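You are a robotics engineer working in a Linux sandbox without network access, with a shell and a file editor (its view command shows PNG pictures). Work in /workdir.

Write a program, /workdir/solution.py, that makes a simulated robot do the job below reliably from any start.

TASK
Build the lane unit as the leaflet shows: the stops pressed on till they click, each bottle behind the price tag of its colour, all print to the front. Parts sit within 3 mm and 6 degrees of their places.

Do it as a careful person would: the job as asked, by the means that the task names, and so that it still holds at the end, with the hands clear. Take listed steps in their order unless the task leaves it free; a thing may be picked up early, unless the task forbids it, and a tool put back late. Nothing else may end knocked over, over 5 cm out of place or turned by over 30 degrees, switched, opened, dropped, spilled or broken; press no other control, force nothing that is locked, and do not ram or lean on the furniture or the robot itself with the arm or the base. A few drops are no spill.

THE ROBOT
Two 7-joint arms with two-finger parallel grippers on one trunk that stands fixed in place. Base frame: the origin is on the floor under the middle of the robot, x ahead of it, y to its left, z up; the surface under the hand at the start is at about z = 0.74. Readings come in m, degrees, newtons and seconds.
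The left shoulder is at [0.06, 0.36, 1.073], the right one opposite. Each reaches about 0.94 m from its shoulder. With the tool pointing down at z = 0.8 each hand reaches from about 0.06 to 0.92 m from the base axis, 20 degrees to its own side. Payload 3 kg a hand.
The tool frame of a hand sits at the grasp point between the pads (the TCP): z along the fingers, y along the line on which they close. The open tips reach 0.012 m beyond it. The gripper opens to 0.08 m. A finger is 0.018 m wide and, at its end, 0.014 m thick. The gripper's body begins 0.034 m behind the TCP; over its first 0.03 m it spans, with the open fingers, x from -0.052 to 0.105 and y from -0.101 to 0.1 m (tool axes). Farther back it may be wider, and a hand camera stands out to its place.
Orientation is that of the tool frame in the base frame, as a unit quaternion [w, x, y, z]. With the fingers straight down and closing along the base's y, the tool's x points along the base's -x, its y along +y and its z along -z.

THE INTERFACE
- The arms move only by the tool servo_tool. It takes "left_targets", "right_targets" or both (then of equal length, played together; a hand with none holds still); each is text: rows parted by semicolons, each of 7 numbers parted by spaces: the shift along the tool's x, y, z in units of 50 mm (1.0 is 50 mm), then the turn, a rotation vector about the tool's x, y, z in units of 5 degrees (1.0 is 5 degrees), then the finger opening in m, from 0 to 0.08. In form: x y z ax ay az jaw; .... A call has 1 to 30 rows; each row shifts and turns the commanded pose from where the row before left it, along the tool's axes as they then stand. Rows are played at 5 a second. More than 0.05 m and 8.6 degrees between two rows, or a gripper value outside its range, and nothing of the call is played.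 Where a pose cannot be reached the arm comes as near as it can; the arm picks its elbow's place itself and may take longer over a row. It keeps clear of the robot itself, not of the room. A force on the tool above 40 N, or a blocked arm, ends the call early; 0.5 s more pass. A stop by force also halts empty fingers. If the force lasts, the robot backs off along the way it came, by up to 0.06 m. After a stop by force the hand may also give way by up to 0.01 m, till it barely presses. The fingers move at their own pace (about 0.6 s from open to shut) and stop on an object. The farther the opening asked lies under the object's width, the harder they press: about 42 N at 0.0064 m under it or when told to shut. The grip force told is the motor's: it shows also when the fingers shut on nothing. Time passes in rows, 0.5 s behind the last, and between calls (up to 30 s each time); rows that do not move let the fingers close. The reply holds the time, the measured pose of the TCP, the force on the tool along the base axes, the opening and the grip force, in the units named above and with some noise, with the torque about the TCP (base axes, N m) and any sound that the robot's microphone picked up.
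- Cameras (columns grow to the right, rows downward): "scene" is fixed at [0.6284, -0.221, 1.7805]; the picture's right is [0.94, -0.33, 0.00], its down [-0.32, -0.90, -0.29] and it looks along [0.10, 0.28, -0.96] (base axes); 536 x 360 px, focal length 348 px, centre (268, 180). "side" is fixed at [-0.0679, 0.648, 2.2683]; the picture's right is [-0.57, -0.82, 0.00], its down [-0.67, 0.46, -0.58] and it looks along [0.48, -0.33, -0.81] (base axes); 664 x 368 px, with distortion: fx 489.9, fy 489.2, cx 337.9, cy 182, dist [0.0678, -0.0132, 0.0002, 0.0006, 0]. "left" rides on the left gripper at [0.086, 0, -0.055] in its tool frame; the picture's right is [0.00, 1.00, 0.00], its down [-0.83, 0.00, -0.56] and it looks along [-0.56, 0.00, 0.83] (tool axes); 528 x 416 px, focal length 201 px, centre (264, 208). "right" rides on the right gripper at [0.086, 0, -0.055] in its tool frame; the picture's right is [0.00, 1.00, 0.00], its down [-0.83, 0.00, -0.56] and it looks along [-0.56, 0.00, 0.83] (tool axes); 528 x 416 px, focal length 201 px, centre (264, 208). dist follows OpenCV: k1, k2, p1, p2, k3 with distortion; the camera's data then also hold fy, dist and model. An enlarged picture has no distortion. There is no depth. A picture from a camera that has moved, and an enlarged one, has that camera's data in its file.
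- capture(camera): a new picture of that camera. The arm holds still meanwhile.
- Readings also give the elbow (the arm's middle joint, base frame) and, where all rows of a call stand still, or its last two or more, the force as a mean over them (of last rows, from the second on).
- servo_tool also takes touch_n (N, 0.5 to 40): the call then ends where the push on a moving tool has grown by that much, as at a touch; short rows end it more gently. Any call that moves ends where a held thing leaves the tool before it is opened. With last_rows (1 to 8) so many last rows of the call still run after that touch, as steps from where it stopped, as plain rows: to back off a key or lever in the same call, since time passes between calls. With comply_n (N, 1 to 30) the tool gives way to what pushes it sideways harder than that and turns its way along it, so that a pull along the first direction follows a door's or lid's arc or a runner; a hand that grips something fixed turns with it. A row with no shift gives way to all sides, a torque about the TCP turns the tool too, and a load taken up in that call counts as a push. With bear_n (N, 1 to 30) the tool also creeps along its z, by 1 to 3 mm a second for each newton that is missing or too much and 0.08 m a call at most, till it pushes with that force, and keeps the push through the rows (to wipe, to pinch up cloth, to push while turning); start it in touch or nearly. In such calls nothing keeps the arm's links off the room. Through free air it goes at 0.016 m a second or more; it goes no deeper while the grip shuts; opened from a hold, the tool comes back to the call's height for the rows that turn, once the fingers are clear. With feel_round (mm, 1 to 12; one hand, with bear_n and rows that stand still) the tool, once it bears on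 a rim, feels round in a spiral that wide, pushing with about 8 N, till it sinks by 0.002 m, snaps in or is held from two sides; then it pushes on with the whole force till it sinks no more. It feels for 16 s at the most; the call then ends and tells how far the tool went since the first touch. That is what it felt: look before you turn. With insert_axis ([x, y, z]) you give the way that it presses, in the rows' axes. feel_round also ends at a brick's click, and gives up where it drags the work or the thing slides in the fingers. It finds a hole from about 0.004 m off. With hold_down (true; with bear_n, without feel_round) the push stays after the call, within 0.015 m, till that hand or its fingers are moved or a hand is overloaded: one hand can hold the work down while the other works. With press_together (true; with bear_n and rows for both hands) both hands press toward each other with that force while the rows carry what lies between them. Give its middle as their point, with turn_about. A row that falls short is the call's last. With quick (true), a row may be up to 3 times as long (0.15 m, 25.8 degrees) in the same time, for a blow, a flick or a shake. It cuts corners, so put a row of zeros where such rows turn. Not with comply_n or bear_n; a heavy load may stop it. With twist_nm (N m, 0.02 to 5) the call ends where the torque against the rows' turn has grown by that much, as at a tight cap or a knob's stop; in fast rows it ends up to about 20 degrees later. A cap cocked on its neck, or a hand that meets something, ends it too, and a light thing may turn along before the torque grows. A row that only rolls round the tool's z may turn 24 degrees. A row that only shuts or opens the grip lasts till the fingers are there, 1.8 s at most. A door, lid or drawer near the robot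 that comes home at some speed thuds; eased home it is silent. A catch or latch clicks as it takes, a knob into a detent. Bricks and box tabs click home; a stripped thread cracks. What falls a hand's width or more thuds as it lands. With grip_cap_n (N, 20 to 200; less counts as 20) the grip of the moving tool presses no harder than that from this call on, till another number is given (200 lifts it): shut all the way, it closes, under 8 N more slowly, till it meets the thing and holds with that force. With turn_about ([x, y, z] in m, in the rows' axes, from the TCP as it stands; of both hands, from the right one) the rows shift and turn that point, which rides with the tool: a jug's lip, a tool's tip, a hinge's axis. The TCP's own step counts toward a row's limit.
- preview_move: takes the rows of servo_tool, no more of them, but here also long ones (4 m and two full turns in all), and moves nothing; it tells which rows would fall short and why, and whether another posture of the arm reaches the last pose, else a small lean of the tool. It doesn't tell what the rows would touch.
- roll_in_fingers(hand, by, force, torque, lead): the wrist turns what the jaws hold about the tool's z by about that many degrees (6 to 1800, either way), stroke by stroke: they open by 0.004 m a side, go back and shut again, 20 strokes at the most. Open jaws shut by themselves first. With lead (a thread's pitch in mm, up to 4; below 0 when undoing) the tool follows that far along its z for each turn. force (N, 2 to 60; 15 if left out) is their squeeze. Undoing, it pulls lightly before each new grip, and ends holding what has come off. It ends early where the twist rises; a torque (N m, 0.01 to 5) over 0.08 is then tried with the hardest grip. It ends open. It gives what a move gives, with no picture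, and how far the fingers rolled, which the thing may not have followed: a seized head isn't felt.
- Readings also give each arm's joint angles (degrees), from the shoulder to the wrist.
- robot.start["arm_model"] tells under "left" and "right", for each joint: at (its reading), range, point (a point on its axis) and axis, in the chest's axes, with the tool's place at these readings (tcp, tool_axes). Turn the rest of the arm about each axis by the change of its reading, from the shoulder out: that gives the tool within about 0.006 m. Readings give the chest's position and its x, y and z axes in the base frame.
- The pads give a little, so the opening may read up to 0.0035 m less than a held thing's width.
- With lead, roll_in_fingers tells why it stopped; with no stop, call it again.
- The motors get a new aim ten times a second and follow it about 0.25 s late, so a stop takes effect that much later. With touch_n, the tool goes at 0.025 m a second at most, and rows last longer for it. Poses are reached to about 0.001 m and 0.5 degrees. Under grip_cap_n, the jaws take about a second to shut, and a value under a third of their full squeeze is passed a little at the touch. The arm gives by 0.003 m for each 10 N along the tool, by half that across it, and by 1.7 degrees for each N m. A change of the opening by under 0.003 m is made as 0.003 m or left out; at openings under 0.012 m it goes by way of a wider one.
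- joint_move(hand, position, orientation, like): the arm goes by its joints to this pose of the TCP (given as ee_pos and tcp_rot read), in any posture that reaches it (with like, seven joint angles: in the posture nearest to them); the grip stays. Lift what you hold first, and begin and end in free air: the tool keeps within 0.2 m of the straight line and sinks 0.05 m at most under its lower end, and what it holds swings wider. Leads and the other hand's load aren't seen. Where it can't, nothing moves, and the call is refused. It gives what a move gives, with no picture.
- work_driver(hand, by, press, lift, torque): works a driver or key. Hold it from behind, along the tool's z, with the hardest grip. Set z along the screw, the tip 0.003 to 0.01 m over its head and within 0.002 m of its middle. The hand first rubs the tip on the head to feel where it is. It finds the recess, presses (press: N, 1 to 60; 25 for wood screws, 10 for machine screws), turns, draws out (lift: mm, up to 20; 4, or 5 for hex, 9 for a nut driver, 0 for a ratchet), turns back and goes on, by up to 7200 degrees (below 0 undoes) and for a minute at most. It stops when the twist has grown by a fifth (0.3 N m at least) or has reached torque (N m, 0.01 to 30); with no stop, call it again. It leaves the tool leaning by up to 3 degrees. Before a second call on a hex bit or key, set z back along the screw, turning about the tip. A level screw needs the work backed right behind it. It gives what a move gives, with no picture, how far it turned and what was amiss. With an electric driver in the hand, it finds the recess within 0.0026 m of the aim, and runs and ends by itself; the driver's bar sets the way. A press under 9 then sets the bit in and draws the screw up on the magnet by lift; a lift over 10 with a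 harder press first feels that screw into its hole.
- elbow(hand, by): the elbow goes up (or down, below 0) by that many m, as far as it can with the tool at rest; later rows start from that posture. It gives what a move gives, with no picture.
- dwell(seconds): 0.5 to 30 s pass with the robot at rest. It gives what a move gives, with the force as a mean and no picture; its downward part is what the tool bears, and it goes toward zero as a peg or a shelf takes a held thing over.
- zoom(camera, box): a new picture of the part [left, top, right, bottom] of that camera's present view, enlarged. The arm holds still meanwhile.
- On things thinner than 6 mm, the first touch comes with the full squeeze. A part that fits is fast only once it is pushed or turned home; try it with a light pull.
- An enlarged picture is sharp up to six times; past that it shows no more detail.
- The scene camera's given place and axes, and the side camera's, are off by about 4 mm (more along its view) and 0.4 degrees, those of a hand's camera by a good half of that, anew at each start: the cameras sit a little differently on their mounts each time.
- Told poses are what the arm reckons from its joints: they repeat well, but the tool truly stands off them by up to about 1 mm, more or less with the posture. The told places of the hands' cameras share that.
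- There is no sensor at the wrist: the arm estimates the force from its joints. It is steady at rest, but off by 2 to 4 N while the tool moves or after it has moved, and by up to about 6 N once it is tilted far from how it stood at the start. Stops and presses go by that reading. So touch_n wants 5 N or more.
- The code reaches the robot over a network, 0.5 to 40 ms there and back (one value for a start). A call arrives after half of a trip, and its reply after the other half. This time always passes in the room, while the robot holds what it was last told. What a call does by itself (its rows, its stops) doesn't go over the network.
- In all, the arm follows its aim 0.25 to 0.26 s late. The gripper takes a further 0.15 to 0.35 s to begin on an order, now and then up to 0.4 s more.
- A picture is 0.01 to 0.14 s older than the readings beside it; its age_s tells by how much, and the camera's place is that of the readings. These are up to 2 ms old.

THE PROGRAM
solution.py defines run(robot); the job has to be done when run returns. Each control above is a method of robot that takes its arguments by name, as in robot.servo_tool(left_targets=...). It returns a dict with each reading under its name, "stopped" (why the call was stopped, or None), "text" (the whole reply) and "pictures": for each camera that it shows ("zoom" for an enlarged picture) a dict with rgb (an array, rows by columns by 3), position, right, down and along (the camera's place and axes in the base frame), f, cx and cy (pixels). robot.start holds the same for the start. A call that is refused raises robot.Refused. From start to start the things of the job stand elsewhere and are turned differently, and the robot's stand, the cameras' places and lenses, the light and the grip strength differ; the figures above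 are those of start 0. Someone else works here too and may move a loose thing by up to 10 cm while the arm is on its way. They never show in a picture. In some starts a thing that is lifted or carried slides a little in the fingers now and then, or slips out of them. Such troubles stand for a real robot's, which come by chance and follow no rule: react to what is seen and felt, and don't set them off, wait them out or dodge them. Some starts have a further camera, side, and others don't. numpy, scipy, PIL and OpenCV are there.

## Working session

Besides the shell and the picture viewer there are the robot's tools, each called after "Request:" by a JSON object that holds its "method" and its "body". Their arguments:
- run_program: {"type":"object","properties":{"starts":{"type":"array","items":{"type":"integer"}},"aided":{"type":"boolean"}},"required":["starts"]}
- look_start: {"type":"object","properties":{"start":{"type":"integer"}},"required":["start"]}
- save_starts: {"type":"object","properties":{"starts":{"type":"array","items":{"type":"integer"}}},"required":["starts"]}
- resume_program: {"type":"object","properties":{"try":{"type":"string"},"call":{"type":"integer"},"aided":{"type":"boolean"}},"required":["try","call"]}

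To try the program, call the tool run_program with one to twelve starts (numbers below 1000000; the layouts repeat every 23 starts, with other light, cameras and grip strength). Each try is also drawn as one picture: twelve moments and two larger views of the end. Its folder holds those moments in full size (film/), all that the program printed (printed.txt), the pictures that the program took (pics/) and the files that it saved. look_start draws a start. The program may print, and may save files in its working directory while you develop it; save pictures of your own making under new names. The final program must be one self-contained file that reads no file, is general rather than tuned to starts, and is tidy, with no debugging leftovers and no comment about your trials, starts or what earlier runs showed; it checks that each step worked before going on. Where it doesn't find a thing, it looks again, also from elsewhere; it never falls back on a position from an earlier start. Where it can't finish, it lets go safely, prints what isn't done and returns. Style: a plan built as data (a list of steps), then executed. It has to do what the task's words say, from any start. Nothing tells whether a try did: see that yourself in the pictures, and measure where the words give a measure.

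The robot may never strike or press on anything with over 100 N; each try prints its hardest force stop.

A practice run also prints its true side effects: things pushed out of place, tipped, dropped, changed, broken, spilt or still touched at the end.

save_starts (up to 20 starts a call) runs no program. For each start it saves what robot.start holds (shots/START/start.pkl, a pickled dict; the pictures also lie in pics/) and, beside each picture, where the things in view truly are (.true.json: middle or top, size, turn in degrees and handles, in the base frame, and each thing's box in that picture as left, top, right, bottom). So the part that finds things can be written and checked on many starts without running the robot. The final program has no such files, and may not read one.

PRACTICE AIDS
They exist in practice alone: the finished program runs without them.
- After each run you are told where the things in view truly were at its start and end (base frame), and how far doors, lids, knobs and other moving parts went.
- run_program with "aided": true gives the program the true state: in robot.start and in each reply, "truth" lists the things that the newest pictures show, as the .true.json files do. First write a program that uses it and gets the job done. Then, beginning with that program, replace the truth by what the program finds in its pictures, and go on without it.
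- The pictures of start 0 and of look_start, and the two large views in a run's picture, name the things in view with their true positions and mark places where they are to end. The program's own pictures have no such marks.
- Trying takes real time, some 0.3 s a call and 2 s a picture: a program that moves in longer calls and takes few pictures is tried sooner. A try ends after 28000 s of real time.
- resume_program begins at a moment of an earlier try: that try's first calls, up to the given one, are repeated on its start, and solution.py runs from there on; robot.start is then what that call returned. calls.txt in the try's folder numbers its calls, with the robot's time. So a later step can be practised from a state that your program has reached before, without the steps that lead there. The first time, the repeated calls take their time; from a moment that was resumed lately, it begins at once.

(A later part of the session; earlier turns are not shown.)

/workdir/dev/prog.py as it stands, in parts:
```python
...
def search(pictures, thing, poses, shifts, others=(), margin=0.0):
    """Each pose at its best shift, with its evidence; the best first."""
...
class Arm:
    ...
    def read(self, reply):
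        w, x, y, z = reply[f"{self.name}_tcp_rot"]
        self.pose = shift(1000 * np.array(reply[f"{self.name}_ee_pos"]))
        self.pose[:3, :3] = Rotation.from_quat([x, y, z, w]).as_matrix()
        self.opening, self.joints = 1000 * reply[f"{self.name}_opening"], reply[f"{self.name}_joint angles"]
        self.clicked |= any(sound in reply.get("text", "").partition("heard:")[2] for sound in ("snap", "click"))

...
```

```bash
cd /workdir && cat src/h_steps.py src/e_arm.py && cat dev/hooks.py
```

```text
# ---------------------------------------------------------------- the job

@dataclass(eq=False)
class Step:
    stage: int               # the leaflet's picture; steps of one stage may come in any order
    name: str
    kind: Kind
    colour: str
    seat: np.ndarray         # the part's pose on the base
    price: float = 0.0       # a higher one lets other steps of the stage go first


def make_plan():
    lanes = list(zip(LANES, LANES.values(), ("green", "yellow", "orange")))
    return [*(Step(2, f"{lane} stop", STOP, "black", shift(8.6, y, FLOOR)) for lane, y, _ in lanes),
            *(Step(3, f"{slot} divider", DIVIDER, "white", shift(13.2, y, FLOOR)) for slot, y in SLOTS.items()),
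            *(Step(4, f"{colour} tag", TAG, colour, shift(-67, y, FLOOR), 10 * (y == 0)) for _, y, colour in lanes),
            Step(5, "front fence", FENCE, "pale blue", shift(-41, 0, FLOOR)),
            *(Step(6, f"{colour} bottle", BOTTLE, colour, shift(-21, y, FLOOR), 10 * (y == 0))
              for _, y, colour in lanes),
            Step(7, "back board", BOARD, "teal", shift(67.5, 0, FLOOR))]


def undone(cell, plan):
    return [step for step in plan if not any(part.seat is step.seat for part in cell.scene.parts)]


def next_up(cell, steps, failures):
    """Of the steps of the earliest stage, the one to do now, with the part for it. Strayed parts go first."""
    options = []
    for step, part in product(steps, [arm.load for arm in cell.arms if arm.load] or cell.scene.parts):
        if step.stage == steps[0].stage and (part.kind, part.colour) == (step.kind, step.colour) and part.seat is None:
            goal = cell.goal(step.kind, step.seat)
            move = part.pose is not None and cell.planner.direct(part, goal)
            price = (move.price if move else 200) + step.price
            if part.was is not None:
                price += min(distance(part.was, goal.pose), 120) - 1000
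            options.append((price + 100 * failures[step] + 400 * failures[part], step, part))
    return min(options, key=lambda option: option[0])[1:]


def execute(cell, plan):
    """Works through the plan till a last look finds every part in its place, or a step keeps failing."""
    failures = Counter()
    for lean in (UPRIGHT, UPRIGHT, SLOT_LEAN):
        while steps := undone(cell, plan):
            if cell.scene.base.pose is None:
                cell.find_base()
            step, part = next_up(cell, steps, failures)
            try:
                cell.install(part, step.seat)
            except Trouble as trouble:
                print(f"{step.name}: {trouble}")
                failures.update([step, part])
                if failures[step] > 7:
                    return
                with suppress(Trouble):
                    cell.back_off(keep=part if failures[step] % 2 or part.kind is BOARD else None)
                if any(arm.load not in (None, part) for arm in cell.arms):
                    return
            else:
                if failures[step] and undone(cell, plan):
                    cell.inspect(UPRIGHT)
        cell.inspect(lean)
        if not undone(cell, plan):
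            return


def run(robot):
    cell, plan = Cell(robot), make_plan()
    for action in (lambda: (cell.survey(), execute(cell, plan)), cell.back_off, cell.withdraw):
        try:
            action()
        except (Trouble, robot.Refused) as trouble:
            print(trouble)
    left = [step.name for step in undone(cell, plan)]
    print(f"Not done: {', '.join(left)}." if left else "The lane unit is built.")


# ---------------------------------------------------------------- one arm and its camera

DOWN = turn(Y, 180)
MOUNT = shift(86, 0, -55) @ turn(Y, -34.22) @ turn(Z, 90)
WRIST, WRIST_OFFSET, UPPER_ARM, FOREARM, REACH = 207.0, 88.0, 327.0, 393.0, 715.0


class Trouble(Exception):
    """A step did not go as planned."""


class Blocked(Trouble):
    """A hand cannot get where it should."""


class Arm:
    def __init__(self, robot, name):
        self.robot, self.name, self.side = robot, name, 1 if name == "left" else -1
        model = robot.start["arm_model"][name]
        self.shoulder = 1000 * (np.array(robot.start["chest position"]) + model["point"][0])
        self.twists, self.easy_joints = np.add(model["range"][-1], (12, -12)), list(model["at"])
        self.load, self.grip, self.width = None, None, 0.0      # the held part, its pose in the tool frame, its width
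        self.clicked = self.fell_short = False
        self.read(robot.start)
        self.jaw = round(self.opening)
        self.told_mount = inv(self.pose) @ camera_pose(robot.start["pictures"][name])
        self.told_mount[:3, :3] = MOUNT[:3, :3]
        self.mount, self.table_tone, self.other = MOUNT, None, None
        self.aside = shift(600, self.side * 450, 1030) @ DOWN

    def read(self, reply):
        w, x, y, z = reply[f"{self.name}_tcp_rot"]
        self.pose = shift(1000 * np.array(reply[f"{self.name}_ee_pos"]))
        self.pose[:3, :3] = Rotation.from_quat([x, y, z, w]).as_matrix()
        self.opening, self.joints = 1000 * reply[f"{self.name}_opening"], reply[f"{self.name}_joint angles"]
        self.clicked |= any(sound in reply.get("text", "").partition("heard:")[2] for sound in ("snap", "click"))

    def call(self, control, **arguments):
        """Works a control and takes note of what both hands report."""
        reply = control(**arguments)
        self.read(reply)
        self.other.read(reply)
        for arm in (self, self.other):
            if arm.load:
                arm.load.pose = arm.pose @ arm.grip
                if arm.opening < 0.4 * arm.width or "left the tool" in (reply["stopped"] or ""):
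                    arm.load.lose()
                    arm.load = None
                    raise Trouble("the part slipped out of the fingers")
        return reply

    @property
    def hand(self):
        return hand_shape(round(self.opening)), self.pose

    @property
    def height(self):
        """Of the hand's lowest point over the table."""
        return apply(self.pose, self.hand[0].corners)[:, 2].min() - TABLE

    def at(self, pose):
        return distance(self.pose, pose) < 2 and angle(self.pose, pose) < 1

    @property
    def wound(self):
        """Whether the first and third joints have turned far against each other, toward their ends."""
        return max(abs(self.joints[0]), abs(self.joints[2])) > 80

    def swing(self, goal):
        """Goes to a pose by the joints, into an easy posture."""
        with suppress(self.robot.Refused):
            self.call(self.robot.joint_move, hand=self.name, position=list(goal[:3, 3] / 1000), like=self.easy_joints,
                      orientation=list(np.roll(Rotation.from_matrix(goal[:3, :3]).as_quat(), 1)))

    def wrist(self, poses):
        """Where the wrist is at these tool poses."""
        axis, inward = poses[..., :3, 2], self.shoulder - poses[..., :3, 3]
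        return poses[..., :3, 3] - WRIST * axis + WRIST_OFFSET * unit(np.cross(np.cross(axis, inward), axis))

    def stretch(self, poses):
        return np.linalg.norm(self.wrist(poses) - self.shoulder, axis=-1)

    def wrist_angles(self, poses):
        """The last three joints' angles at these tool poses, with the elbow up."""
        ahead, stretch = unit(self.wrist(poses) - self.shoulder), self.stretch(poses)[..., None]
        dip = np.arccos(np.clip((FOREARM ** 2 + stretch ** 2 - UPPER_ARM ** 2) / (2 * FOREARM * stretch), -1, 1))
        aside = unit(np.cross(Z, ahead))
        forearm = np.cos(dip) * ahead + np.sin(dip) * np.cross(aside, ahead)
        along_x, along_y, along_z = np.einsum("...ji,...j->i...", poses[..., :3, :3], -forearm)
        roll = np.arctan2(*(np.sum(poses[..., :3, 2] * way, axis=-1) for way in (aside, np.cross(aside, forearm))))
        twist = self.side * np.degrees(np.arctan2(along_y, along_x)) - self.twists.mean()
        return np.degrees(roll), np.degrees(np.arccos(-along_z)), (twist + 180) % 360 - 180 + self.twists.mean()

    def strain(self, poses):
        """A price for holding the tool so; infinite where the arm cannot."""
        (roll, bend, twist), stretch = self.wrist_angles(poses), self.stretch(poses)
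        lean = np.degrees(np.arccos(np.clip(-poses[..., 2, 2], -1, 1)))
        price = (np.maximum(stretch - 660, 0) / 12) ** 2 + 3 * np.maximum(stretch - 710, 0) + (lean / 25) ** 2
        price += (np.maximum(np.abs(roll) - 70, 0) / 20) ** 2 + (np.maximum(25 - bend, 0) / 9) ** 2 + (twist / 70) ** 2
        possible = (stretch < REACH) & (stretch > 280) & (twist > self.twists[0]) & (twist < self.twists[1])
        return np.where(possible & (lean < 110), price, np.inf)

    @staticmethod
    def rows(path, step, swing=8.0):
        poses = [path[0], *along(path, step, swing)]
        return np.array([[*T[:3, 3], *rotvec(T)] for T in inv(poses[:-1]) @ poses[1:]])

    def targets(self, rows):
        lines = (" ".join(f"{v:.5f}" for v in (*row[:3] / 50, *row[3:] / 5, self.jaw / 1000)) for row in rows)
        return {f"{self.name}_targets": ";".join(lines)}

    def can_follow(self, path):
        rows = self.rows([self.pose, *path[:-1:len(path) // 12 + 1], path[-1]], 300, 60)
        return "fall short" not in self.robot.preview_move(**self.targets(rows))["text"]

    def play(self, rows, **options):
        """Plays rows of shifts and turns; gives the reason if they were cut short."""
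        for first in range(0, len(rows), 30):
            reply = self.call(self.robot.servo_tool, **self.targets(rows[first:first + 30]), **options)
            self.fell_short = "out of reach" in reply["text"]
            if reply["stopped"] or self.fell_short and first + 30 < len(rows):
                return reply["stopped"] or "it fell short"
        return None

    def follow(self, path, step=40.0):
        stopped = self.play(self.rows([self.pose, *path], step))
        if stopped or distance(self.pose, path[-1]) > 15:
            raise Blocked(f"the {self.name} arm did not get there: {stopped or 'it fell short'}")

    def settle(self, goal, tolerance, error=None, tries=6, gain=0.6):
        """Corrects the tool's pose till the error is within the tolerance."""
        for _ in range(tries):
            if (error() if error else distance(self.pose, goal) + angle(self.pose, goal)) < tolerance:
                return
            self.follow([between(self.pose, goal, gain)], 15)

    def feel(self, goal, force, step=5.0):
        """Moves toward a pose till the tool meets this force; tells whether it did."""
        ahead = unit((goal - self.pose)[:3, 3])
        if self.play(self.rows([self.pose, goal], step), touch_n=force):
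            return True
        held_up = (goal - self.pose)[:3, 3] @ ahead > 2.5 and not self.fell_short
        if held_up:
            self.play(self.rows([goal, self.pose], 15))
        return held_up

    def press(self, force):
        """Pushes straight down with this force and eases off."""
        self.feel(raised(self.pose, -0.9 * force), force, 2.5)

    def set_jaw(self, opening):
        self.jaw = round(float(np.clip(opening, 0, 80)))
        self.play(np.zeros((1, 6)))

    def release(self, opening):
        self.load = None
        self.set_jaw(opening)

    def rest(self, seconds=0.5):
        self.call(self.robot.dwell, seconds=seconds)

    def snap(self, box=None):
        if box is None:
            return self.robot.capture(camera=self.name)["pictures"][self.name]
        return self.robot.zoom(camera=self.name, box=[int(v) for v in box])["pictures"]["zoom"]

    def calibrate(self):
        """Finds from the open fingers how the camera sits on the hand; tells whether that worked."""
        picture = Picture(self.snap((132, 180, 396, 388)), MOUNT)
        if calibrate(picture, self.opening) < 0.6:
            return False
        self.mount = picture.pose
        return True

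    def look(self, points=None):
        """A picture from the hand, enlarged to hold just these points."""
        box, view = None, self.robot.start["pictures"][self.name]
        if points is not None:
            whole = Picture(view, self.pose @ self.mount)
            uv = np.clip(whole.pixels(points), 0, whole.size)
            size = whole.size * np.clip(1.1 * np.max(np.ptp(uv, axis=0) / whole.size), 1 / 6, 1)
            corner = np.clip((uv.min(0) + uv.max(0) - size) / 2, 0, whole.size - size)
            box = (*corner, *corner + size)
        data = self.snap(box)
        self.pose = camera_pose(data) @ inv(self.told_mount)
        picture = Picture(data, self.pose @ self.mount, [self.hand, self.other.hand], self.table_tone)
        picture.tool = self.pose
        return picture


def viewing(target, azimuth, elevation, reach):
    """The tool pose from which its camera sees a point clear of the fingers; azimuth 0 looks ahead."""
    eye = target - reach * apply(turn(Z, azimuth) @ turn(Y, elevation), X)
    return shift(eye) @ turn(Z, azimuth) @ turn(Y, elevation - 65) @ DOWN @ shift(-MOUNT[:3, 3])


# ================= dev hooks
import time as _time, traceback as _tb, pickle as _pk
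_LOG=[None]; _T0=_time.time(); _N=[0]; _CELL=[None]
_NAMES={BASE:'base',STOP:'stop',DIVIDER:'divider',TAG:'tag',FENCE:'fence',BOARD:'board',BOTTLE:'bottle',LEAFLET:'leaflet'}
def log(*a):
    if _LOG[0] is None: _LOG[0]=open('log.txt','w')
    print(f'[{_N[0]}]',*a,file=_LOG[0],flush=True)
def _f(v,n=1): return '('+' '.join(f'{x:.{n}f}' for x in np.ravel(v))+')'
def _p(T): return 'None' if T is None else _f(T[:3,3])+_f(rotvec(T))
class _Robot:
    def __init__(s,r): s._r=r; s.start=r.start; s.Refused=r.Refused; s.truth={}
    def __getattr__(s,n):
        def f(**k):
            _N[0]+=1
            r=getattr(s._r,n)(**k)
            if 'truth' in r: s.truth=r['truth']
            if n=='servo_tool':
                h='left' if 'left_targets' in k else 'right'
                ex=[l for l in r['text'].split('\n') if l and not l.split(':')[0].endswith(('ee_pos','tcp_rot','force','torque','opening','angles','elbow','position','axes','time',"tool's z of"))]
                opt={a:b for a,b in k.items() if not a.endswith('targets') and a!='insert_axis'}
                log('   ',h[0],f"t={r['time']}",k[h+'_targets'].count(';')+1,opt or '',_f(np.array(r[h+'_ee_pos'])*1000),'F',_f(r[h+'_ft_force']),'op',round(r[h+'_opening']*1000,1),'j',_f(r[h+'_joint angles'][:3],0),' | '.join(x.split('; the commanded')[0].replace('the force on the tool changed by as much as was asked','TOUCH') for x in ex))
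            if n=='joint_move': log('joint_move',k['hand'],_f(r[k['hand']+'_joint angles'],0),r['stopped'])
            if n=='preview_move' and 'fall short' in r['text']: log('preview',r['text'][:170])
            return r
        return f
def _draw(p,things):
    im=np.clip(255*(p.rgb/255)**0.75,0,255).astype(np.uint8); im=cv2.resize(im,None,fx=1.5,fy=1.5,interpolation=cv2.INTER_CUBIC)
    for t in things:
        P,n,T,sp=outline(p,t,t.pose,[o for o in things if o is not t])
        for q,d,l in zip(P,T,sp):
            u=p.pixels(np.array([q-d*l*.2,q+d*l*.2]))*1.5-.5
            cv2.line(im,tuple((u[0]*16).astype(int)),tuple((u[1]*16).astype(int)),(255,0,255),1,cv2.LINE_AA,4)
    return im[::-1,::-1]
def _save(tag,pics):
    ims=[_draw(p,_CELL[0].scene.known()) for p in pics]
    cv2.imwrite(f'o{_N[0]:03d}_{tag}.jpg',np.ascontiguousarray(np.hstack(ims)[...,::-1]),[1,88])
def _wrap(cls,name,after=None,before=None):
    o=getattr(cls,name)
    def f(self,*a,**k):
        c=before(self,*a,**k) if before else None
        r=o(self,*a,**k)
        if after: after(self,r,c,*a,**k)
        return r
    setattr(cls,name,f)
def _nm(t): return _NAMES[t.kind]+'/'+t.colour
def _scene(S):
    al=[S.base,S.leaflet]+S.parts
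    return dict(things=[(t.pose,t.seat,t.sunk,t.faced,t.was) for t in al],top=S.top,racks={al.index(t):r.pose for t,r in S.racks.items()})
def _snap(S,pics):
    return _scene(S)|dict(pics=[dict(n=p.n,pose=p.pose,tool=p.tool,tone=p.table_tone,hands=p.hs) for p in pics])
def _dump(tag,S,pics,thing=None):
    d=_snap(S,pics); d['thing']=None if thing is None else ([S.base,S.leaflet]+S.parts).index(thing)
    _pk.dump(d,open(f's{_N[0]:03d}_{tag}.pkl','wb'))
def _lk(s,r,c,*a): r.n=_N[0]; r.hs=[(round(x.opening),x.pose) for x in (s,s.other)]
_wrap(Arm,'look',_lk)
_wrap(Arm,'calibrate',lambda s,r,c:log('calib',s.name,r,_p(inv(MOUNT)@s.mount)))
_wrap(Cell,'__init__',lambda s,r,c,*a:_CELL.__setitem__(0,s))
def _sup(S,t,pics):
    if t.pose is None: return 'LOST'
    m,l=support(pics,t,S.known(t)); a,b=edge_support(pics,t,S.known(t)); return f'sup {m/max(l,1):.2f} e {a/max(b,1):.2f} len {l/t.shape.extent:.1f}'
def _tru(t):
    tr=_CELL[0].arms[0].robot.truth
    c=[x for x in (tr.get('things',[]) if isinstance(tr,dict) else tr) if _NAMES[t.kind] in x['name']]
    if not c or t.pose is None: return ''
    x=min(c,key=lambda x:np.linalg.norm(np.array(x['centre'])*1000-t.middle))
    return f"TRUTH d{_f(t.middle-np.array(x['centre'])*1000)} yaw {x.get('yaw')} tilt {x.get('tilt')}"
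def _fi(s,r,c,t,p,h=()):
    log('find',_nm(t),_sup(s,t,p),_p(t.pose),'' if t.faced else 'UNFACED','' if t.pose is None or t.resting else 'ODD',f'{_time.time()-c:.0f}s',_tru(t) if t.was is not None else '')
    if t.was is not None and p: _save('find',p)
_wrap(Scene,"find",_fi,lambda s,t,p,h=():(_dump('find',s,p,t),_time.time())[1])
_wrap(Scene,'find_leaflet',lambda s,r,c,p:log('leaflet',_p(s.leaflet.pose)))
_wrap(Cell,'look_for',lambda s,r,c,t,p=(),l=0:_save('survey',p) if len(t)>3 and p else None)
_wrap(Scene,'check',lambda s,r,c,t,p:(log('check',_nm(t),_sup(s,t,p),'moved',_p(None if t.pose is None else inv(c)@t.pose),_tru(t)),_save('check',p)),lambda s,t,p:(_dump('check',s,p,t),t.pose)[1])
_wrap(Scene,'glance',lambda s,r,c,t,p:t.pose is None and (log('glance LOST',_nm(t)),_save('glance',p)),lambda s,t,p:_dump('glance'+str(s.parts.index(t)),s,p,t))
_wrap(Scene,'register',lambda s,r,c,p:log('register',bool(r),_sup(s,s.base,p),_p(s.base.pose),[_f(f.change,2) for f in (r or [])[1:]][1:],_tru(s.base)),lambda s,p:_dump('reg',s,p,next((a.load for a in _CELL[0].arms if a.load),None)))
_wrap(Scene,'in_hand',lambda s,r,c,t,p,f=():(log('in_hand',_nm(t),_sup(s,t,p),'slid',_p(inv(p[0].tool)@t.pose@inv(c)@p[0].tool),'on base',_p(inv(s.base.pose)@t.pose),'' if t.faced else 'UNFACED'),_save('hand',p)),lambda s,t,p,f=():(f or _dump('hand',s,p,t),t.pose)[1])
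_wrap(Scene,'sits',lambda s,r,c,t,p,l=0:(log('sits',_nm(t),r,c,'->',_sup(s,t,p) if not r else '',_p(None if t.pose is None else inv(s.base.pose)@t.pose),_tru(t)),r or _save('sits',p)),lambda s,t,p,l=0:(_dump('sits'+str(s.parts.index(t)),s,p,t),s.known(),_sup(s,t,p))[2])
def _ds(m):
    if m is None: return 'NONE'
    g=m.grasp.pose; q=lambda S:'-' if S is None else f"lean{np.degrees(np.arccos(min(1,-S.tool(g)[2,2]))):.0f} r{m.arm.stretch(S.tool(g)):.0f} q{_f(m.arm.wrist_angles(S.tool(g)),0)}"+(f' askew{S.askew}' if S.askew else '')
    return f"{m.arm.name} {m.price:.0f} {_f(g[:3,3],0)} w{m.grasp.width} {q(m.start)} -> {q(m.end)} "+('final' if m.final else f'PASS {_f(m.passed.pose[:3,3],0)} w{m.passed.width}' if m.passed else 'via' if m.grasp.width else 'DRAG '+_f((m.end.pose-m.start.pose)[:2,3],0))
_wrap(Planner,'route',lambda s,r,c,t,g:log('ROUTE',_nm(t),_ds(r),f'{_time.time()-c:.0f}s'),lambda *a:_time.time())
_wrap(Arm,'swing',lambda s,r,c,g:log('SWING',s.name,c,_f(s.joints,0)),lambda s,g:_f(s.joints,0)+_p(s.pose))
def _fl(s,r,c,*a,**k):
    S=_CELL[0].scene
    if s.load and S.base.pose is not None: log('  felt',r,'part on base',_p(inv(S.base.pose)@s.load.pose),'from',c)
_wrap(Arm,'feel',_fl,lambda s,*a,**k:_p(inv(_CELL[0].scene.base.pose)@s.load.pose) if s.load and _CELL[0].scene.base.pose is not None else None)
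_PLAN=[None]
def _state():
    c=_CELL[0]; S=c.scene; al=[S.base,S.leaflet]+S.parts; st=c.arms[0].robot.start
    st={k:st[k] for k in ('arm_model','chest position')}|dict(pictures={a.name:{k:(v if k!='rgb' else np.shape(v)) for k,v in st['pictures'][a.name].items()} for a in c.arms})
    return _scene(S)|dict(start=st,n=_N[0],
      arms=[dict(mount=a.mount,told_mount=a.told_mount,table_tone=a.table_tone,jaw=a.jaw,grip=a.grip,width=a.width,load=a.load and al.index(a.load)) for a in c.arms])
def _restore(c,plan,d):
    S=c.scene; al=[S.base,S.leaflet]+S.parts; S.top=np.array([d['top'].min(0),d['top'].max(0)],float)
    S.racks={al[k]:Thing(al[k].kind.holder,'table',T) for k,T in d['racks'].items()}
    for t,v in zip(al,d['things']):
        t.pose,t.seat,t.sunk,t.faced,t.was=v
        if t.seat is not None: t.seat=next(s.seat for s in plan if np.allclose(s.seat,t.seat))
    for a,v in zip(c.arms,d['arms']):
        a.__dict__.update(v); a.load=a.load and al[a.load]
    _N[0]=d['n']
_mp=make_plan
def make_plan():
    _PLAN[0]=_mp(); return _PLAN[0]
_do=Cell.install
def _install(cell,thing,seat):
    _pk.dump(_state(),open(f'state{_N[0]:03d}.pkl','wb'))
    log('=====',next(s.name for s in _PLAN[0] if s.seat is seat),f'{_time.time()-_T0:.0f}s')
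    try: return _do(cell,thing,seat)
    except Trouble as e:
        log('TROUBLE',e); raise
Cell.install=_install
_STATE=None
_sv=Cell.survey
def _survey(s):
    if _STATE is None: return _sv(s)
    _restore(s,_PLAN[0],_STATE)
Cell.survey=_survey
_run=run
def run(robot):
    r=_Robot(robot)
    if _STATE:
        r.start=dict(r.start)|_STATE['start']
        for v in r.start['pictures'].values(): v['rgb']=np.zeros(v['rgb'],np.uint8)
    try: _run(r)
    except Exception:
        log(_tb.format_exc()); print(_tb.format_exc()[-700:])
    log('END',f'{_time.time()-_T0:.0f}s')
```

```bash
cd /workdir && cat > /tmp/drift.py <<'E'
import sys,re,glob
for d in sorted(sum((glob.glob(a) for a in sys.argv[1:]),[])):
    try: L=open(d+'/log.txt').read().split('\n')
    except FileNotFoundError: continue
    step='';out=[];first=None;last=None
    for l in L:
        if '=====' in l: step=' '.join(l.split('=====')[1].split()[:-1])
        m=re.search(r'^\[(\d+)\] register True.*?len \S+ \((\S+) (\S+) (\S+)\)\((\S+) (\S+) (\S+)\)',l)
        if m:
            v=(float(m[2]),float(m[3]),float(m[7]))
            first=first or v
            if last and (abs(v[0]-last[0])>0.7 or abs(v[1]-last[1])>0.7 or abs(v[2]-last[2])>0.3): out.append(f"[{m[1]}]{''.join(w[0] for w in step.split())}:{v[0]-last[0]:+.1f},{v[1]-last[1]:+.1f},{v[2]-last[2]:+.1f}")
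            last=v
    print(d[5:],first,'->',last,' '.join(out)[:420])
E
python3 /tmp/drift.py 'runs/037_*'; cat dev/build.py
```

```text
037_start72 (764.7, 99.6, 0.1) -> (763.7, 99.0, 0.1) [94]ms:+1.1,-1.0,+0.0 [142]mld:-1.5,+1.1,+0.0 [204]rd:-0.3,+0.3,-0.4 [264]ot:+1.4,-0.4,+0.2 [311]gt:-1.2,-0.5,+0.4 [381]ff:-1.3,+0.6,+0.1 [413]gb:+0.8,-0.6,-0.1 [510]bb:-0.8,+0.9,+0.1
037_start73 (764.8, -0.3, -0.1) -> (763.8, -0.5, 0.0) [144]ld:-0.7,+0.2,+0.0 [317]gt:-0.5,-0.3,+0.4 [321]gt:-0.1,+0.3,-0.4 [514]bb:-0.4,-0.9,+0.0 [552]bb:+0.8,+0.4,-0.1 [571]bb:+1.1,+0.0,-0.1
037_start74 (764.4, 49.8, 0.0) -> (764.8, 49.5, 0.0) [83]ls:+0.7,+0.0,+0.0 [202]ld:+0.1,+0.7,+0.0 [257]mrd:-0.3,-0.7,+0.0 [354]gt:-1.0,-0.1,+0.0 [497]ob:-0.8,+1.0,+0.0
037_start75 (764.7, -50.1, -0.0) -> (765.8, -50.2, 0.2) [259]rd:+0.8,+0.2,+0.4 [544]ob:-0.1,-0.9,-0.1 [674]bb:+0.5,+0.9,+0.1
037_start76 (765.0, 49.8, -0.1) -> (763.7, 48.5, -0.1) [302]ot:+0.5,-1.1,+0.1 [311]ot:-1.0,-0.6,-0.3 [468]gb:+0.8,-0.9,-0.1
037_start77 (764.2, 0.0, 0.1) -> (764.6, -0.5, 0.3) [372]ob:-1.0,+0.1,+0.0
037_start78 (764.6, -50.8, -0.0) -> (764.0, -51.3, 0.2) [348]yt:+0.7,+0.0,+0.0 [426]ob:-0.8,+0.8,+0.0 [496]yb:-0.5,+1.4,+0.0 [553]bb:-0.4,-1.2,+0.0
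037_start79 (764.7, 49.4, -0.1) -> (762.8, 47.8, 0.8) [69]ls:-0.8,+0.6,+0.0 [133]ld:-0.7,+0.5,+0.0 [285]gt:-1.2,-1.0,+1.0 [289]gt:-0.4,+0.3,-0.4 [481]ff:-0.7,+0.4,+0.0 [609]bb:+0.8,+0.3,+0.1 [626]bb:-0.7,-0.4,+0.0
037_start80 (764.3, 50.0, 0.1) -> (764.5, 49.9, 0.4) [198]mld:-0.9,+0.2,+0.2 [304]gt:+0.2,-0.7,+0.2 [539]ob:-1.3,-0.2,+0.0 [572]gb:+0.7,+0.2,+0.0
037_start81 (764.6, -0.4, -0.0) -> (763.9, 0.2, 0.4) [112]ls:-0.1,+1.1,+0.0 [203]ms:-0.4,-1.2,+0.0 [224]ms:-0.2,+0.9,-0.1 [257]ld:-1.1,+0.4,+0.5 [577]ob:-0.9,+0.5,-0.1 [584]ob:+0.9,-0.5,+0.0 [721]bb:+0.4,-0.9,-0.2
037_start82 (764.1, 50.3, 0.0) -> (762.8, 47.7, -0.5) [78]ls:+0.8,+0.2,+0.0 [147]ms:-0.4,-1.0,-0.1 [281]rd:-0.1,+0.4,-0.4 [303]ot:-0.6,+0.9,+0.1 [414]ff:+0.7,-0.5,-0.1 [443]ob:-1.1,+0.5,+0.0 [514]yb:+0.6,-1.2,+0.0 [532]gb:-0.8,+0.5,+0.0 [610]bb:-2.5,-0.1,+0.1 [618]bb:+1.9,-2.0,-0.3
037_start83 (764.1, 49.8, -0.0) -> (764.2, 49.4, 0.7) [94]ms:-0.8,+0.0,+0.1 [249]gt:-0.7,-0.8,+0.5 [253]gt:+0.0,+0.8,-0.1 [277]ot:+1.3,+0.1,+0.2 [287]ot:-1.7,+0.1,-0.3 [291]ot:+0.2,-0.8,+0.2
import glob,sys
parts=[open(f).read() for f in sorted(glob.glob('/workdir/src/[a-z]_*.py'))]
src=''.join(parts)
open('/workdir/dev/prog.py','w').write(src)
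if len(sys.argv)>1:
    extra=''.join(open(f).read() for f in sys.argv[1:] if f!='final')
    open('/workdir/solution.py','w').write(src+extra)
print(len(src.split('\n')),'lines')
```

```bash
cd /workdir && python3 dev/build.py dev/hooks.py && wc -l solution.py
```

```text
2167 lines
2297 solution.py
```

Request:
{"method": "run_program", "body": {"starts": [120,122,125], "aided": true}}

```text
start 120: the program ran to its end; ended at 854 s after 598 calls; force stops 0; side effects: none; picture: runs/040_start120/film.png
truly, at the start (base frame, m): lane divider middle [0.665, 0.387, 0.77], turned -90.0 degrees; lane divider middle [0.665, 0.342, 0.77], turned -90.0 degrees; lane divider middle [0.665, 0.297, 0.77], turned -90.0 degrees; lane divider middle [0.665, 0.252, 0.77], turned -90.0 degrees; front fence middle [0.802, 0.33, 0.764], turned -90.0 degrees; back board middle [0.868, 0.33, 0.821], turned -90.0 degrees; price tag middle [0.745, -0.31, 0.763], turned -90.0 degrees; small shampoo bottle middle [0.797, -0.238, 0.791], turned -72.0 degrees; price tag middle [0.745, -0.16, 0.763], turned -90.0 degrees; small conditioner bottle middle [0.867, -0.284, 0.791], turned -126.0 degrees; price tag middle [0.745, -0.235, 0.763], turned -90.0 degrees; small conditioner bottle middle [0.823, -0.147, 0.791], turned -55.0 degrees; lane stop middle [0.615, -0.031, 0.755], turned -95.0 degrees; lane stop middle [0.635, -0.192, 0.755], turned 154.0 degrees; lane stop middle [0.583, -0.273, 0.77], turned -77.0 degrees; lane unit base middle [0.765, 0.05, 0.755], turned -90.0 degrees
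truly, at the end (base frame, m): lane divider middle [0.778, 0.078, 0.778], turned -90.0 degrees; lane divider middle [0.778, 0.134, 0.778], turned -90.0 degrees; lane divider middle [0.778, -0.034, 0.778], turned -90.0 degrees; lane divider middle [0.778, 0.022, 0.778], turned -90.0 degrees; front fence middle [0.724, 0.05, 0.772], turned -90.0 degrees; back board middle [0.832, 0.05, 0.829], turned -90.0 degrees; price tag middle [0.698, 0.106, 0.771], turned -90.0 degrees; small shampoo bottle middle [0.743, 0.106, 0.805], turned -90.0 degrees; price tag middle [0.698, 0.05, 0.771], turned -90.0 degrees; small conditioner bottle middle [0.744, 0.049, 0.805], turned -91.0 degrees; price tag middle [0.698, -0.006, 0.771], turned -90.0 degrees; small conditioner bottle middle [0.744, -0.006, 0.805], turned -91.0 degrees; lane stop middle [0.774, 0.106, 0.784], turned -90.0 degrees; lane stop middle [0.774, 0.05, 0.784], turned -90.0 degrees; lane stop middle [0.774, -0.006, 0.784], turned -91.0 degrees
The lane unit is built.

start 122: the program ran to its end; ended at 850 s after 607 calls; force stops 0; side effects: none; picture: runs/040_start122/film.png
truly, at the start (base frame, m): lane divider middle [0.665, 0.387, 0.77], turned -90.0 degrees; lane divider middle [0.665, 0.342, 0.77], turned -90.0 degrees; lane divider middle [0.665, 0.297, 0.77], turned -90.0 degrees; lane divider middle [0.665, 0.252, 0.77], turned -90.0 degrees; front fence middle [0.802, 0.33, 0.764], turned -90.0 degrees; back board middle [0.868, 0.33, 0.821], turned -90.0 degrees; price tag middle [0.745, -0.31, 0.763], turned -90.0 degrees; small shampoo bottle middle [0.859, -0.247, 0.791], turned -114.0 degrees; price tag middle [0.745, -0.16, 0.763], turned -90.0 degrees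; small conditioner bottle middle [0.909, -0.341, 0.791], turned -132.0 degrees; price tag middle [0.745, -0.235, 0.763], turned -90.0 degrees; small conditioner bottle middle [0.903, -0.114, 0.791], turned -51.0 degrees; lane stop middle [0.623, -0.168, 0.77], turned -103.0 degrees; lane stop middle [0.656, -0.238, 0.77], turned -122.0 degrees; lane stop middle [0.63, -0.317, 0.755], turned 35.0 degrees; lane unit base middle [0.765, 0.05, 0.755], turned -90.0 degrees
truly, at the end (base frame, m): lane divider middle [0.778, 0.078, 0.778], turned -90.0 degrees; lane divider middle [0.778, 0.134, 0.778], turned -90.0 degrees; lane divider middle [0.778, -0.034, 0.778], turned -90.0 degrees; lane divider middle [0.778, 0.022, 0.778], turned -90.0 degrees; front fence middle [0.724, 0.049, 0.772], turned -90.0 degrees; back board middle [0.833, 0.05, 0.829], turned -90.0 degrees; price tag middle [0.698, 0.106, 0.771], turned -90.0 degrees; small shampoo bottle middle [0.745, 0.105, 0.805], turned -90.0 degrees; price tag middle [0.698, 0.05, 0.771], turned -90.0 degrees; small conditioner bottle middle [0.745, 0.051, 0.805], turned -91.0 degrees; price tag middle [0.698, -0.006, 0.771], turned -90.0 degrees; small conditioner bottle middle [0.744, -0.005, 0.805], turned -90.0 degrees; lane stop middle [0.774, -0.006, 0.784], turned -90.0 degrees; lane stop middle [0.774, 0.05, 0.784], turned -90.0 degrees; lane stop middle [0.774, 0.106, 0.784], turned -90.0 degrees
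front fence: the part slipped out of the fingers
The lane unit is built.

start 125: the program ran to its end; ended at 763 s after 553 calls; force stops 0; side effects: none; picture: runs/040_start125/film.png
truly, at the start (base frame, m): lane divider middle [0.665, 0.387, 0.77], turned -90.0 degrees; lane divider middle [0.665, 0.342, 0.77], turned -90.0 degrees; lane divider middle [0.665, 0.297, 0.77], turned -90.0 degrees; lane divider middle [0.665, 0.252, 0.77], turned -90.0 degrees; front fence middle [0.802, 0.33, 0.764], turned -90.0 degrees; back board middle [0.868, 0.33, 0.821], turned -90.0 degrees; price tag middle [0.745, -0.31, 0.763], turned -90.0 degrees; small shampoo bottle middle [0.818, -0.266, 0.791], turned -45.0 degrees; price tag middle [0.745, -0.16, 0.763], turned -90.0 degrees; small conditioner bottle middle [0.905, -0.341, 0.791], turned 142.0 degrees; price tag middle [0.745, -0.235, 0.763], turned -90.0 degrees; small conditioner bottle middle [0.817, -0.117, 0.791], turned 11.0 degrees; lane stop middle [0.605, -0.039, 0.77], turned -42.0 degrees; lane stop middle [0.659, -0.116, 0.77], turned -115.0 degrees; lane stop middle [0.599, -0.193, 0.77], turned -51.0 degrees; lane unit base middle [0.765, 0.05, 0.755], turned -90.0 degrees
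truly, at the end (base frame, m): lane divider middle [0.776, 0.076, 0.778], turned -89.0 degrees; lane divider middle [0.775, 0.133, 0.778], turned -89.0 degrees; lane divider middle [0.778, -0.036, 0.778], turned -89.0 degrees; lane divider middle [0.777, 0.021, 0.778], turned -89.0 degrees; front fence middle [0.722, 0.048, 0.772], turned -89.0 degrees; back board middle [0.83, 0.05, 0.829], turned -89.0 degrees; price tag middle [0.695, 0.103, 0.771], turned -89.0 degrees; small shampoo bottle middle [0.742, 0.104, 0.805], turned -89.0 degrees; price tag middle [0.696, 0.047, 0.771], turned -89.0 degrees; small conditioner bottle middle [0.743, 0.047, 0.805], turned -89.0 degrees; price tag middle [0.697, -0.009, 0.771], turned -89.0 degrees; small conditioner bottle middle [0.744, -0.008, 0.805], turned -89.0 degrees; lane stop middle [0.773, -0.008, 0.784], turned -89.0 degrees; lane stop middle [0.771, 0.104, 0.784], turned -88.0 degrees; lane stop middle [0.772, 0.048, 0.784], turned -89.0 degrees
The lane unit is built.
```

```bash
cd /workdir && python3 dev/build.py final && python3 /tmp/drift.py 'runs/040_*'; grep -E "=====|register" runs/040_start125/log.txt | sed -E 's/sup [0-9.]+ e [0-9.]+ len [0-9.]+//; s/\[\x27.*\x27\]//' | cut -c1-140
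```

```text
2167 lines
040_start120 (764.5, 49.6, -0.1) -> (764.6, 48.6, -0.2) [299]gt:+0.1,+0.7,+0.2 [526]yb:-0.3,-0.8,+0.0 [559]bb:-0.9,-0.3,+0.1
040_start122 (764.7, 50.1, 0.0) -> (765.0, 49.6, -0.0) [281]ot:+0.2,+0.8,+0.1 [435]ff:+0.2,+1.1,+0.0 [443]ff:-0.3,-0.7,+0.1 [522]yb:-0.9,+0.6,+0.0
040_start125 (764.6, 49.8, 0.0) -> (763.4, 49.0, 1.2) [293]gt:-1.9,-1.2,+1.2 [297]gt:+0.4,+0.1,-0.4 [317]yt:-0.3,-1.2,+0.1 [385]ff:+0.0,+1.4,+0.1 [419]gb:-0.6,-1.3,-0.1 [517]bb:+0.2,+0.9,+0.2
[14] ===== right stop 142s
[33] register True  (764.6 49.8 739.4)(-0.0 -0.0 0.0)  TRUTH d(-0.4 -0.2 -0.6) yaw -90.0 tilt 0
[49] register True  (764.7 49.8 738.9)(-0.0 -0.0 0.1)  TRUTH d(-0.3 -0.2 -1.1) yaw -90.0 tilt 0
[49] ===== left stop 188s
[69] register True  (764.5 50.2 739.4)(0.0 -0.0 0.1)  TRUTH d(-0.5 0.1 -0.6) yaw -90.0 tilt 0
[80] register True  (764.3 50.4 738.9)(0.0 0.0 0.1)  TRUTH d(-0.7 0.4 -1.1) yaw -90.0 tilt 0
[80] ===== middle stop 220s
[97] register True  (764.8 49.9 739.8)(-0.0 -0.0 0.1)  TRUTH d(-0.2 -0.1 -0.2) yaw -90.0 tilt 0
[107] register True  (765.1 50.1 740.3)(-0.0 -0.0 0.1)  TRUTH d(0.1 0.1 0.3) yaw -90.0 tilt 0
[107] ===== left divider 255s
[126] register True  (764.6 50.2 739.2)(0.0 -0.0 0.1)  TRUTH d(-0.4 0.2 -0.8) yaw -90.0 tilt 0
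[138] register True  (764.5 50.5 738.5)(-0.0 0.0 0.1)  TRUTH d(-0.5 0.5 -1.5) yaw -90.0 tilt 0
[138] ===== middle left divider 296s
[156] register True  (764.4 50.2 739.6)(0.0 -0.0 0.1)  TRUTH d(-0.6 0.2 -0.4) yaw -90.0 tilt 0
[166] register True  (764.4 50.1 738.2)(0.0 0.0 0.0)  TRUTH d(-0.6 0.1 -1.8) yaw -90.0 tilt 0
[166] ===== middle right divider 332s
[184] register True  (764.4 50.3 739.1)(0.0 -0.0 0.1)  TRUTH d(-0.6 0.3 -0.9) yaw -90.0 tilt 0
[199] register True  (764.6 49.9 739.1)(0.0 0.0 0.1)  TRUTH d(-0.4 -0.1 -0.9) yaw -90.0 tilt 0
[199] ===== right divider 371s
[214] register True  (764.2 50.5 739.1)(0.0 -0.0 0.0)  TRUTH d(-0.8 0.5 -0.9) yaw -90.0 tilt 0
[226] register True  (764.3 50.4 739.3)(0.0 0.0 0.1)  TRUTH d(-0.7 0.3 -0.7) yaw -90.0 tilt 0
[226] ===== orange tag 413s
[244] register True  (764.9 49.9 739.6)(-0.0 -0.0 0.1)  TRUTH d(-0.1 -0.1 -0.4) yaw -90.0 tilt 0
[249] register True  (765.0 50.1 739.7)(-0.0 -0.1 0.1)  TRUTH d(-0.1 0.1 -0.3) yaw -90.0 tilt 0
[264] register True  (764.9 49.9 739.6)(0.0 -0.0 0.1)  TRUTH d(-0.1 -0.2 -0.4) yaw -90.0 tilt 0
[264] ===== green tag 459s
[281] register True  (765.1 49.8 739.8)(0.0 -0.0 0.3)  TRUTH d(0.1 -0.2 -0.2) yaw -90.0 tilt 0
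[293] register True  (763.2 48.6 739.8)(0.1 0.0 1.5)  TRUTH d(0.2 0.6 -0.2) yaw -89.0 tilt 0
[297] register True  (763.6 48.7 739.7)(-0.0 0.0 1.1)  TRUTH d(0.6 0.7 -0.3) yaw -89.0 tilt 0
[297] ===== yellow tag 528s
[317] register True  (763.3 47.5 739.9)(-0.0 0.0 1.2)  TRUTH d(0.3 -0.5 -0.1) yaw -89.0 tilt 0
[334] register True  (763.3 47.5 739.7)(-0.0 0.0 1.2)  TRUTH d(0.3 -0.5 -0.3) yaw -89.0 tilt 0
[338] register True  (763.3 47.8 739.0)(-0.0 0.1 1.1)  TRUTH d(0.3 -0.2 -1.0) yaw -89.0 tilt 0
[338] ===== front fence 585s
[385] register True  (763.3 49.2 739.5)(0.0 -0.0 1.2)  TRUTH d(0.3 1.2 -0.5) yaw -89.0 tilt 0
[397] register True  (763.2 49.2 739.5)(0.0 -0.0 1.2)  TRUTH d(0.2 1.1 -0.5) yaw -89.0 tilt 0
[401] register True  (763.8 49.8 739.3)(0.0 -0.0 1.2)  TRUTH d(0.8 1.7 -0.7) yaw -89.0 tilt 0
[401] ===== green bottle 694s
[419] register True  (763.2 48.5 739.9)(-0.0 -0.0 1.1)  TRUTH d(0.2 0.5 -0.1) yaw -89.0 tilt 0
[434] register True  (763.3 48.2 739.9)(-0.1 0.0 1.1)  TRUTH d(0.3 0.3 -0.1) yaw -89.0 tilt 0
[434] ===== orange bottle 742s
[454] register True  (762.9 48.4 739.5)(-0.0 -0.0 1.1)  TRUTH d(-0.1 0.4 -0.5) yaw -89.0 tilt 0
[469] register True  (762.9 48.1 739.0)(0.0 -0.0 1.2)  TRUTH d(-0.1 0.1 -1.0) yaw -89.0 tilt 0
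[469] ===== yellow bottle 795s
[487] register True  (762.9 48.7 738.9)(-0.0 0.0 1.1)  TRUTH d(-0.1 0.7 -1.1) yaw -89.0 tilt 0
[500] register True  (762.6 48.3 738.3)(0.0 0.0 1.1)  TRUTH d(-0.4 0.3 -1.7) yaw -89.0 tilt 0
[500] ===== back board 845s
[517] register True  (762.8 49.2 739.2)(0.1 -0.1 1.3)  TRUTH d(-0.2 1.2 -0.8) yaw -89.0 tilt 0
[534] register True  (762.9 49.3 739.3)(0.0 -0.1 1.3)  TRUTH d(-0.2 1.3 -0.7) yaw -89.0 tilt 0
[540] register True  (763.1 49.0 739.2)(0.0 -0.0 1.2)  TRUTH d(0.1 1.0 -0.8) yaw -89.0 tilt 0
[543] register True  (763.0 49.4 738.4)(-0.0 0.0 1.2)  TRUTH d(-0.0 1.4 -1.6) yaw -89.0 tilt 0
[551] register True  (763.4 49.0 739.0)(-0.0 -0.0 1.2)  TRUTH d(0.4 1.0 -1.0) yaw -89.0 tilt 0
```

```bash
cd /workdir && awk -F'[][]' '$2>=264 && $2<=338' runs/040_start125/log.txt | grep -v "^\[2[67][0-9]\]     \|^\[29[89]\]     \|^\[30[0-9]\]     \|^\[31[0-2]\]     " | sed -E "s/ j \([^)]*\)//; s/\{'touch_n': ([0-9]+)\}/T\1/" | cut -c1-210; ls runs/040_start125 | grep -E "^o(28|29|31|33)"; grep -n "TAG\b" src/b_parts.py src/f_plan.py src/d_scene.py
```

```text
[264] register True sup 0.61 e 0.63 len 12.6 (764.9 49.9 739.6)(0.0 -0.0 0.1) ['(-0.79 -0.57 0.27 -0.04 -0.21 0.04)'] TRUTH d(-0.1 -0.2 -0.4) yaw -90.0 tilt 0
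[264] sits tag/orange True sup 0.87 e 0.81 len 12.1 ->  (-67.0 -56.0 14.1)(0.3 0.3 0.2) TRUTH d(0.2 0.6 -0.3) yaw -90.0 tilt 0
[264] ===== green tag 459s
[264] ROUTE tag/green right 6 (0 0 28) w44 lean15 r563 q(-3 28 7) -> lean15 r670 q(-12 50 45) final 0s
[269] check tag/green sup 0.91 e 0.86 len 8.3 moved (-1.3 -0.9 -0.0)(-0.0 0.0 0.8) TRUTH d(-0.5 -0.9 0.0) yaw -90.0 tilt 0
[275]   felt False part on base (-21.4 -360.5 34.2)(0.1 0.1 0.2) from (-21.3 -360.7 6.5)(-0.0 0.0 0.1)
[278]   felt False part on base (-66.8 56.2 32.3)(-0.2 -0.0 0.1) from (-65.8 56.3 57.0)(0.2 -0.1 -0.2)
[281] register True sup 0.54 e 0.60 len 9.4 (765.1 49.8 739.8)(0.0 -0.0 0.3) ['(-0.18 -0.51 -0.45 0.05 -0.30 0.07)'] TRUTH d(0.1 -0.2 -0.2) yaw -90.0 tilt 0
[281] in_hand tag/green sup 0.85 e 0.84 len 12.0 slid (-1.4 -0.1 0.3)(0.4 3.4 0.5) on base (-67.1 56.2 32.0)(-0.4 3.4 -0.6) 
[282]     r t=372.3 1  (695.7 105.7 800.3) F (0.3 0.5 -0.1) op 44.1 
[283]     r t=373.3 2 T8 (697.3 106.1 792.5) F (-1.6 1.7 0.3) op 44.1 
[283]   felt False part on base (-66.0 56.6 24.9)(0.4 -0.2 -0.2) from (-67.8 55.9 32.7)(-0.2 0.1 -0.2)
[284]     r t=374.0 1  (696.9 105.2 792.6) F (-1.8 1.7 -0.3) op 44.1 
[285]     r t=374.7 1  (695.8 106.1 792.5) F (-1.2 1.2 -0.6) op 44.1 
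[286]     r t=375.5 1  (696.6 105.7 792.4) F (-0.9 1.4 0.0) op 44.1 
[287]     r t=376.6 4 T6 (696.2 105.8 787.5) F (0.0 -0.1 0.4) op 44.1 stopped in row 3 (right hand): TOUCH
[287]   felt True part on base (-67.3 56.1 19.9)(-0.1 -0.0 -0.3) from (-66.8 56.1 24.8)(0.0 -0.1 -0.2)
[288]     r t=393.9 5 {'bear_n': 8, 'feel_round': 3} (695.1 103.3 781.2) F (-4.2 -0.7 7.1) op 44.1 the right tool went since the first touch: [-0.0014, -0.0024, -0.0005]
[289]     r t=394.7 1  (695.2 103.3 781.2) F (-9.8 -5.7 9.8) op 44.1 
[290]     r t=395.6 2 T6 (695.4 103.2 781.2) F (-2.3 -0.5 2.1) op 44.1 stopped in row 2 (right hand): TOUCH
[290]   felt True part on base (-68.1 53.4 13.6)(-0.3 -0.0 0.2) from (-68.4 53.4 13.6)(-0.5 0.3 -0.1)
[293] register True sup 0.54 e 0.58 len 7.4 (763.2 48.6 739.8)(0.1 0.0 1.5) ['(0.99 0.35 -0.88 0.14 -0.37 0.09)'] TRUTH d(0.2 0.6 -0.2) yaw -89.0 tilt 0
[293] in_hand tag/green sup 0.90 e 0.85 len 7.5 slid (-2.4 0.1 0.9)(-0.2 13.4 0.3) on base (-68.7 56.5 13.8)(0.2 13.3 -1.1) 
[294]     r t=399.8 1  (695.5 103.1 781.3) F (-1.8 0.2 0.0) op 51.9 
[295]     r t=401.5 6  (695.7 103.0 850.7) F (-0.9 1.0 -0.8) op 51.9 
[297] register True sup 0.56 e 0.58 len 11.8 (763.6 48.7 739.7)(-0.0 0.0 1.1) ['(-0.18 -0.05 -0.05 -0.02 -0.28 0.16)'] TRUTH d(0.6 0.7 -0.3) yaw -89.0 tilt 0
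[297] sits tag/green True sup 0.85 e 0.79 len 16.3 ->  (-66.9 56.2 14.0)(0.2 0.4 0.4) TRUTH d(0.8 0.6 -0.3) yaw -89.0 tilt 0
[297] ===== yellow tag 528s
[297] ROUTE tag/yellow right 6 (0 0 32) w7 lean5 r628 q(6 54 -81) -> lean5 r664 q(5 60 -62) final 0s
[304] check tag/yellow sup 0.90 e 0.84 len 3.3 moved (-1.0 -0.9 -0.0)(0.0 0.0 -1.8) TRUTH d(-0.6 -1.0 0.0) yaw -90.0 tilt 0
[311]   felt False part on base (-23.1 -209.7 35.0)(0.1 -0.1 -0.5) from (-23.2 -209.4 6.3)(0.0 -0.0 -0.9)
[313]     r t=429.2 8  (697.6 48.3 827.6) F (-0.2 0.4 -0.5) op 6.4 
[314]     r t=430.7 5 T8 (696.5 47.2 803.2) F (0.1 -0.7 -0.1) op 6.4 
[314]   felt False part on base (-67.2 -0.4 31.5)(-0.2 0.0 -0.2) from (-66.1 0.7 55.9)(-0.2 0.0 -0.2)
[317] register True sup 0.61 e 0.59 len 9.2 (763.3 47.5 739.9)(-0.0 0.0 1.2) ['(-0.98 -1.01 -0.31 -0.01 -0.26 0.11)'] TRUTH d(0.3 -0.5 -0.1) yaw -89.0 tilt 0
[317] in_hand tag/yellow sup 0.93 e 0.87 len 8.6 slid (0.1 0.1 -0.1)(-0.1 -0.3 -0.1) on base (-67.0 0.9 31.7)(0.1 0.0 -0.2) 
[318]     r t=434.7 1  (696.2 46.3 803.7) F (0.6 -0.6 -0.6) op 6.4 
[319]     r t=435.6 2 T8 (696.9 46.2 796.8) F (0.0 -0.5 0.2) op 6.4 
[319]   felt False part on base (-66.5 0.0 25.0)(0.1 -0.0 -0.2) from (-67.2 0.1 31.9)(0.1 0.0 0.3)
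[320]     r t=436.4 1  (696.7 46.3 796.8) F (-0.1 -0.5 0.3) op 6.4 
[321]     r t=437.1 1  (696.7 46.3 796.8) F (-0.2 -0.5 0.1) op 6.4 
[322]     r t=437.8 1  (696.7 46.2 796.7) F (0.5 -0.4 0.3) op 6.4 
[323]     r t=438.6 1  (695.6 46.6 796.9) F (0.6 -0.9 0.2) op 6.4 
[324]     r t=439.3 1  (696.8 46.2 797.0) F (0.2 -0.3 0.1) op 6.4 
[325]     r t=440.0 1  (696.7 46.3 796.9) F (0.3 -0.4 0.3) op 6.4 
[326]     r t=440.8 1  (696.7 46.3 796.9) F (0.3 -0.5 0.1) op 6.4 
[327]     r t=441.5 1  (695.0 45.9 796.8) F (0.2 -0.5 0.0) op 6.4 
[328]     r t=442.7 4 T6 (696.8 46.2 792.2) F (-0.6 0.2 1.5) op 6.4 stopped in row 3 (right hand): TOUCH
[328]   felt True part on base (-66.5 0.0 20.4)(0.1 -0.1 0.4) from (-68.2 -0.4 25.0)(-0.2 -0.4 0.3)
[329]     r t=448.8 5 {'bear_n': 8, 'feel_round': 3} (697.4 47.0 786.0) F (0.5 -0.4 -0.6) op 6.4 the right tool went since the first touch: [0.0007, 0.0004, -0.0001] | stopped in row 5 (right hand): it sank and
[330]     r t=449.5 1  (696.5 46.2 786.0) F (0.4 0.8 -1.5) op 6.4 
[331]     r t=450.6 2 T6 (696.9 46.2 786.0) F (-0.1 0.1 -0.5) op 6.4 stopped in row 2 (right hand): TOUCH
[331]   felt True part on base (-66.4 -0.1 14.2)(-0.1 -0.1 -0.0) from (-66.9 -0.0 14.2)(-0.0 -0.0 -0.0)
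[334] register True sup 0.61 e 0.57 len 8.2 (763.3 47.5 739.7)(-0.0 0.0 1.2) ['(-0.94 -1.01 -0.44 -0.00 -0.22 0.13)'] TRUTH d(0.3 -0.5 -0.3) yaw -89.0 tilt 0
[334] in_hand tag/yellow sup 0.95 e 0.92 len 4.8 slid (0.1 0.0 -0.1)(-0.7 -0.1 -0.1) on base (-66.9 -0.4 14.3)(-0.1 0.5 0.1) 
[335]     r t=454.5 1  (696.9 46.3 786.0) F (0.0 0.0 -0.8) op 15.4 
[336]     r t=456.3 6  (696.3 46.0 856.1) F (0.3 0.6 -1.9) op 15.4 
[338] register True sup 0.63 e 0.63 len 10.5 (763.3 47.8 739.0)(-0.0 0.1 1.1) ['(-0.60 -1.01 0.70 -0.08 -0.25 0.13)'] TRUTH d(0.3 -0.2 -1.0) yaw -89.0 tilt 0
[338] sits tag/yellow True sup 0.88 e 0.87 len 13.1 ->  (-67.2 -0.3 14.1)(0.4 0.6 0.2) TRUTH d(-0.6 -0.9 -0.8) yaw -89.0 tilt 0
[338] ===== front fence 585s
[338] ROUTE fence/pale blue left 58 (0 79 31) w4 lean50 r698 q(-48 86 61) -> lean50 r507 q(-74 51 41) via 2s
o281_hand.jpg
o293_hand.jpg
o317_hand.jpg
o334_hand.jpg
src/b_parts.py:100:TAG = Kind(Shape([box(-3.5, 3.5, -22, 22, 0, 34, 1.0)],
src/d_scene.py:48:                      *(Thing(kind, colour) for kind in (BOTTLE, TAG) for colour in ("orange", "yellow", "green")),
```

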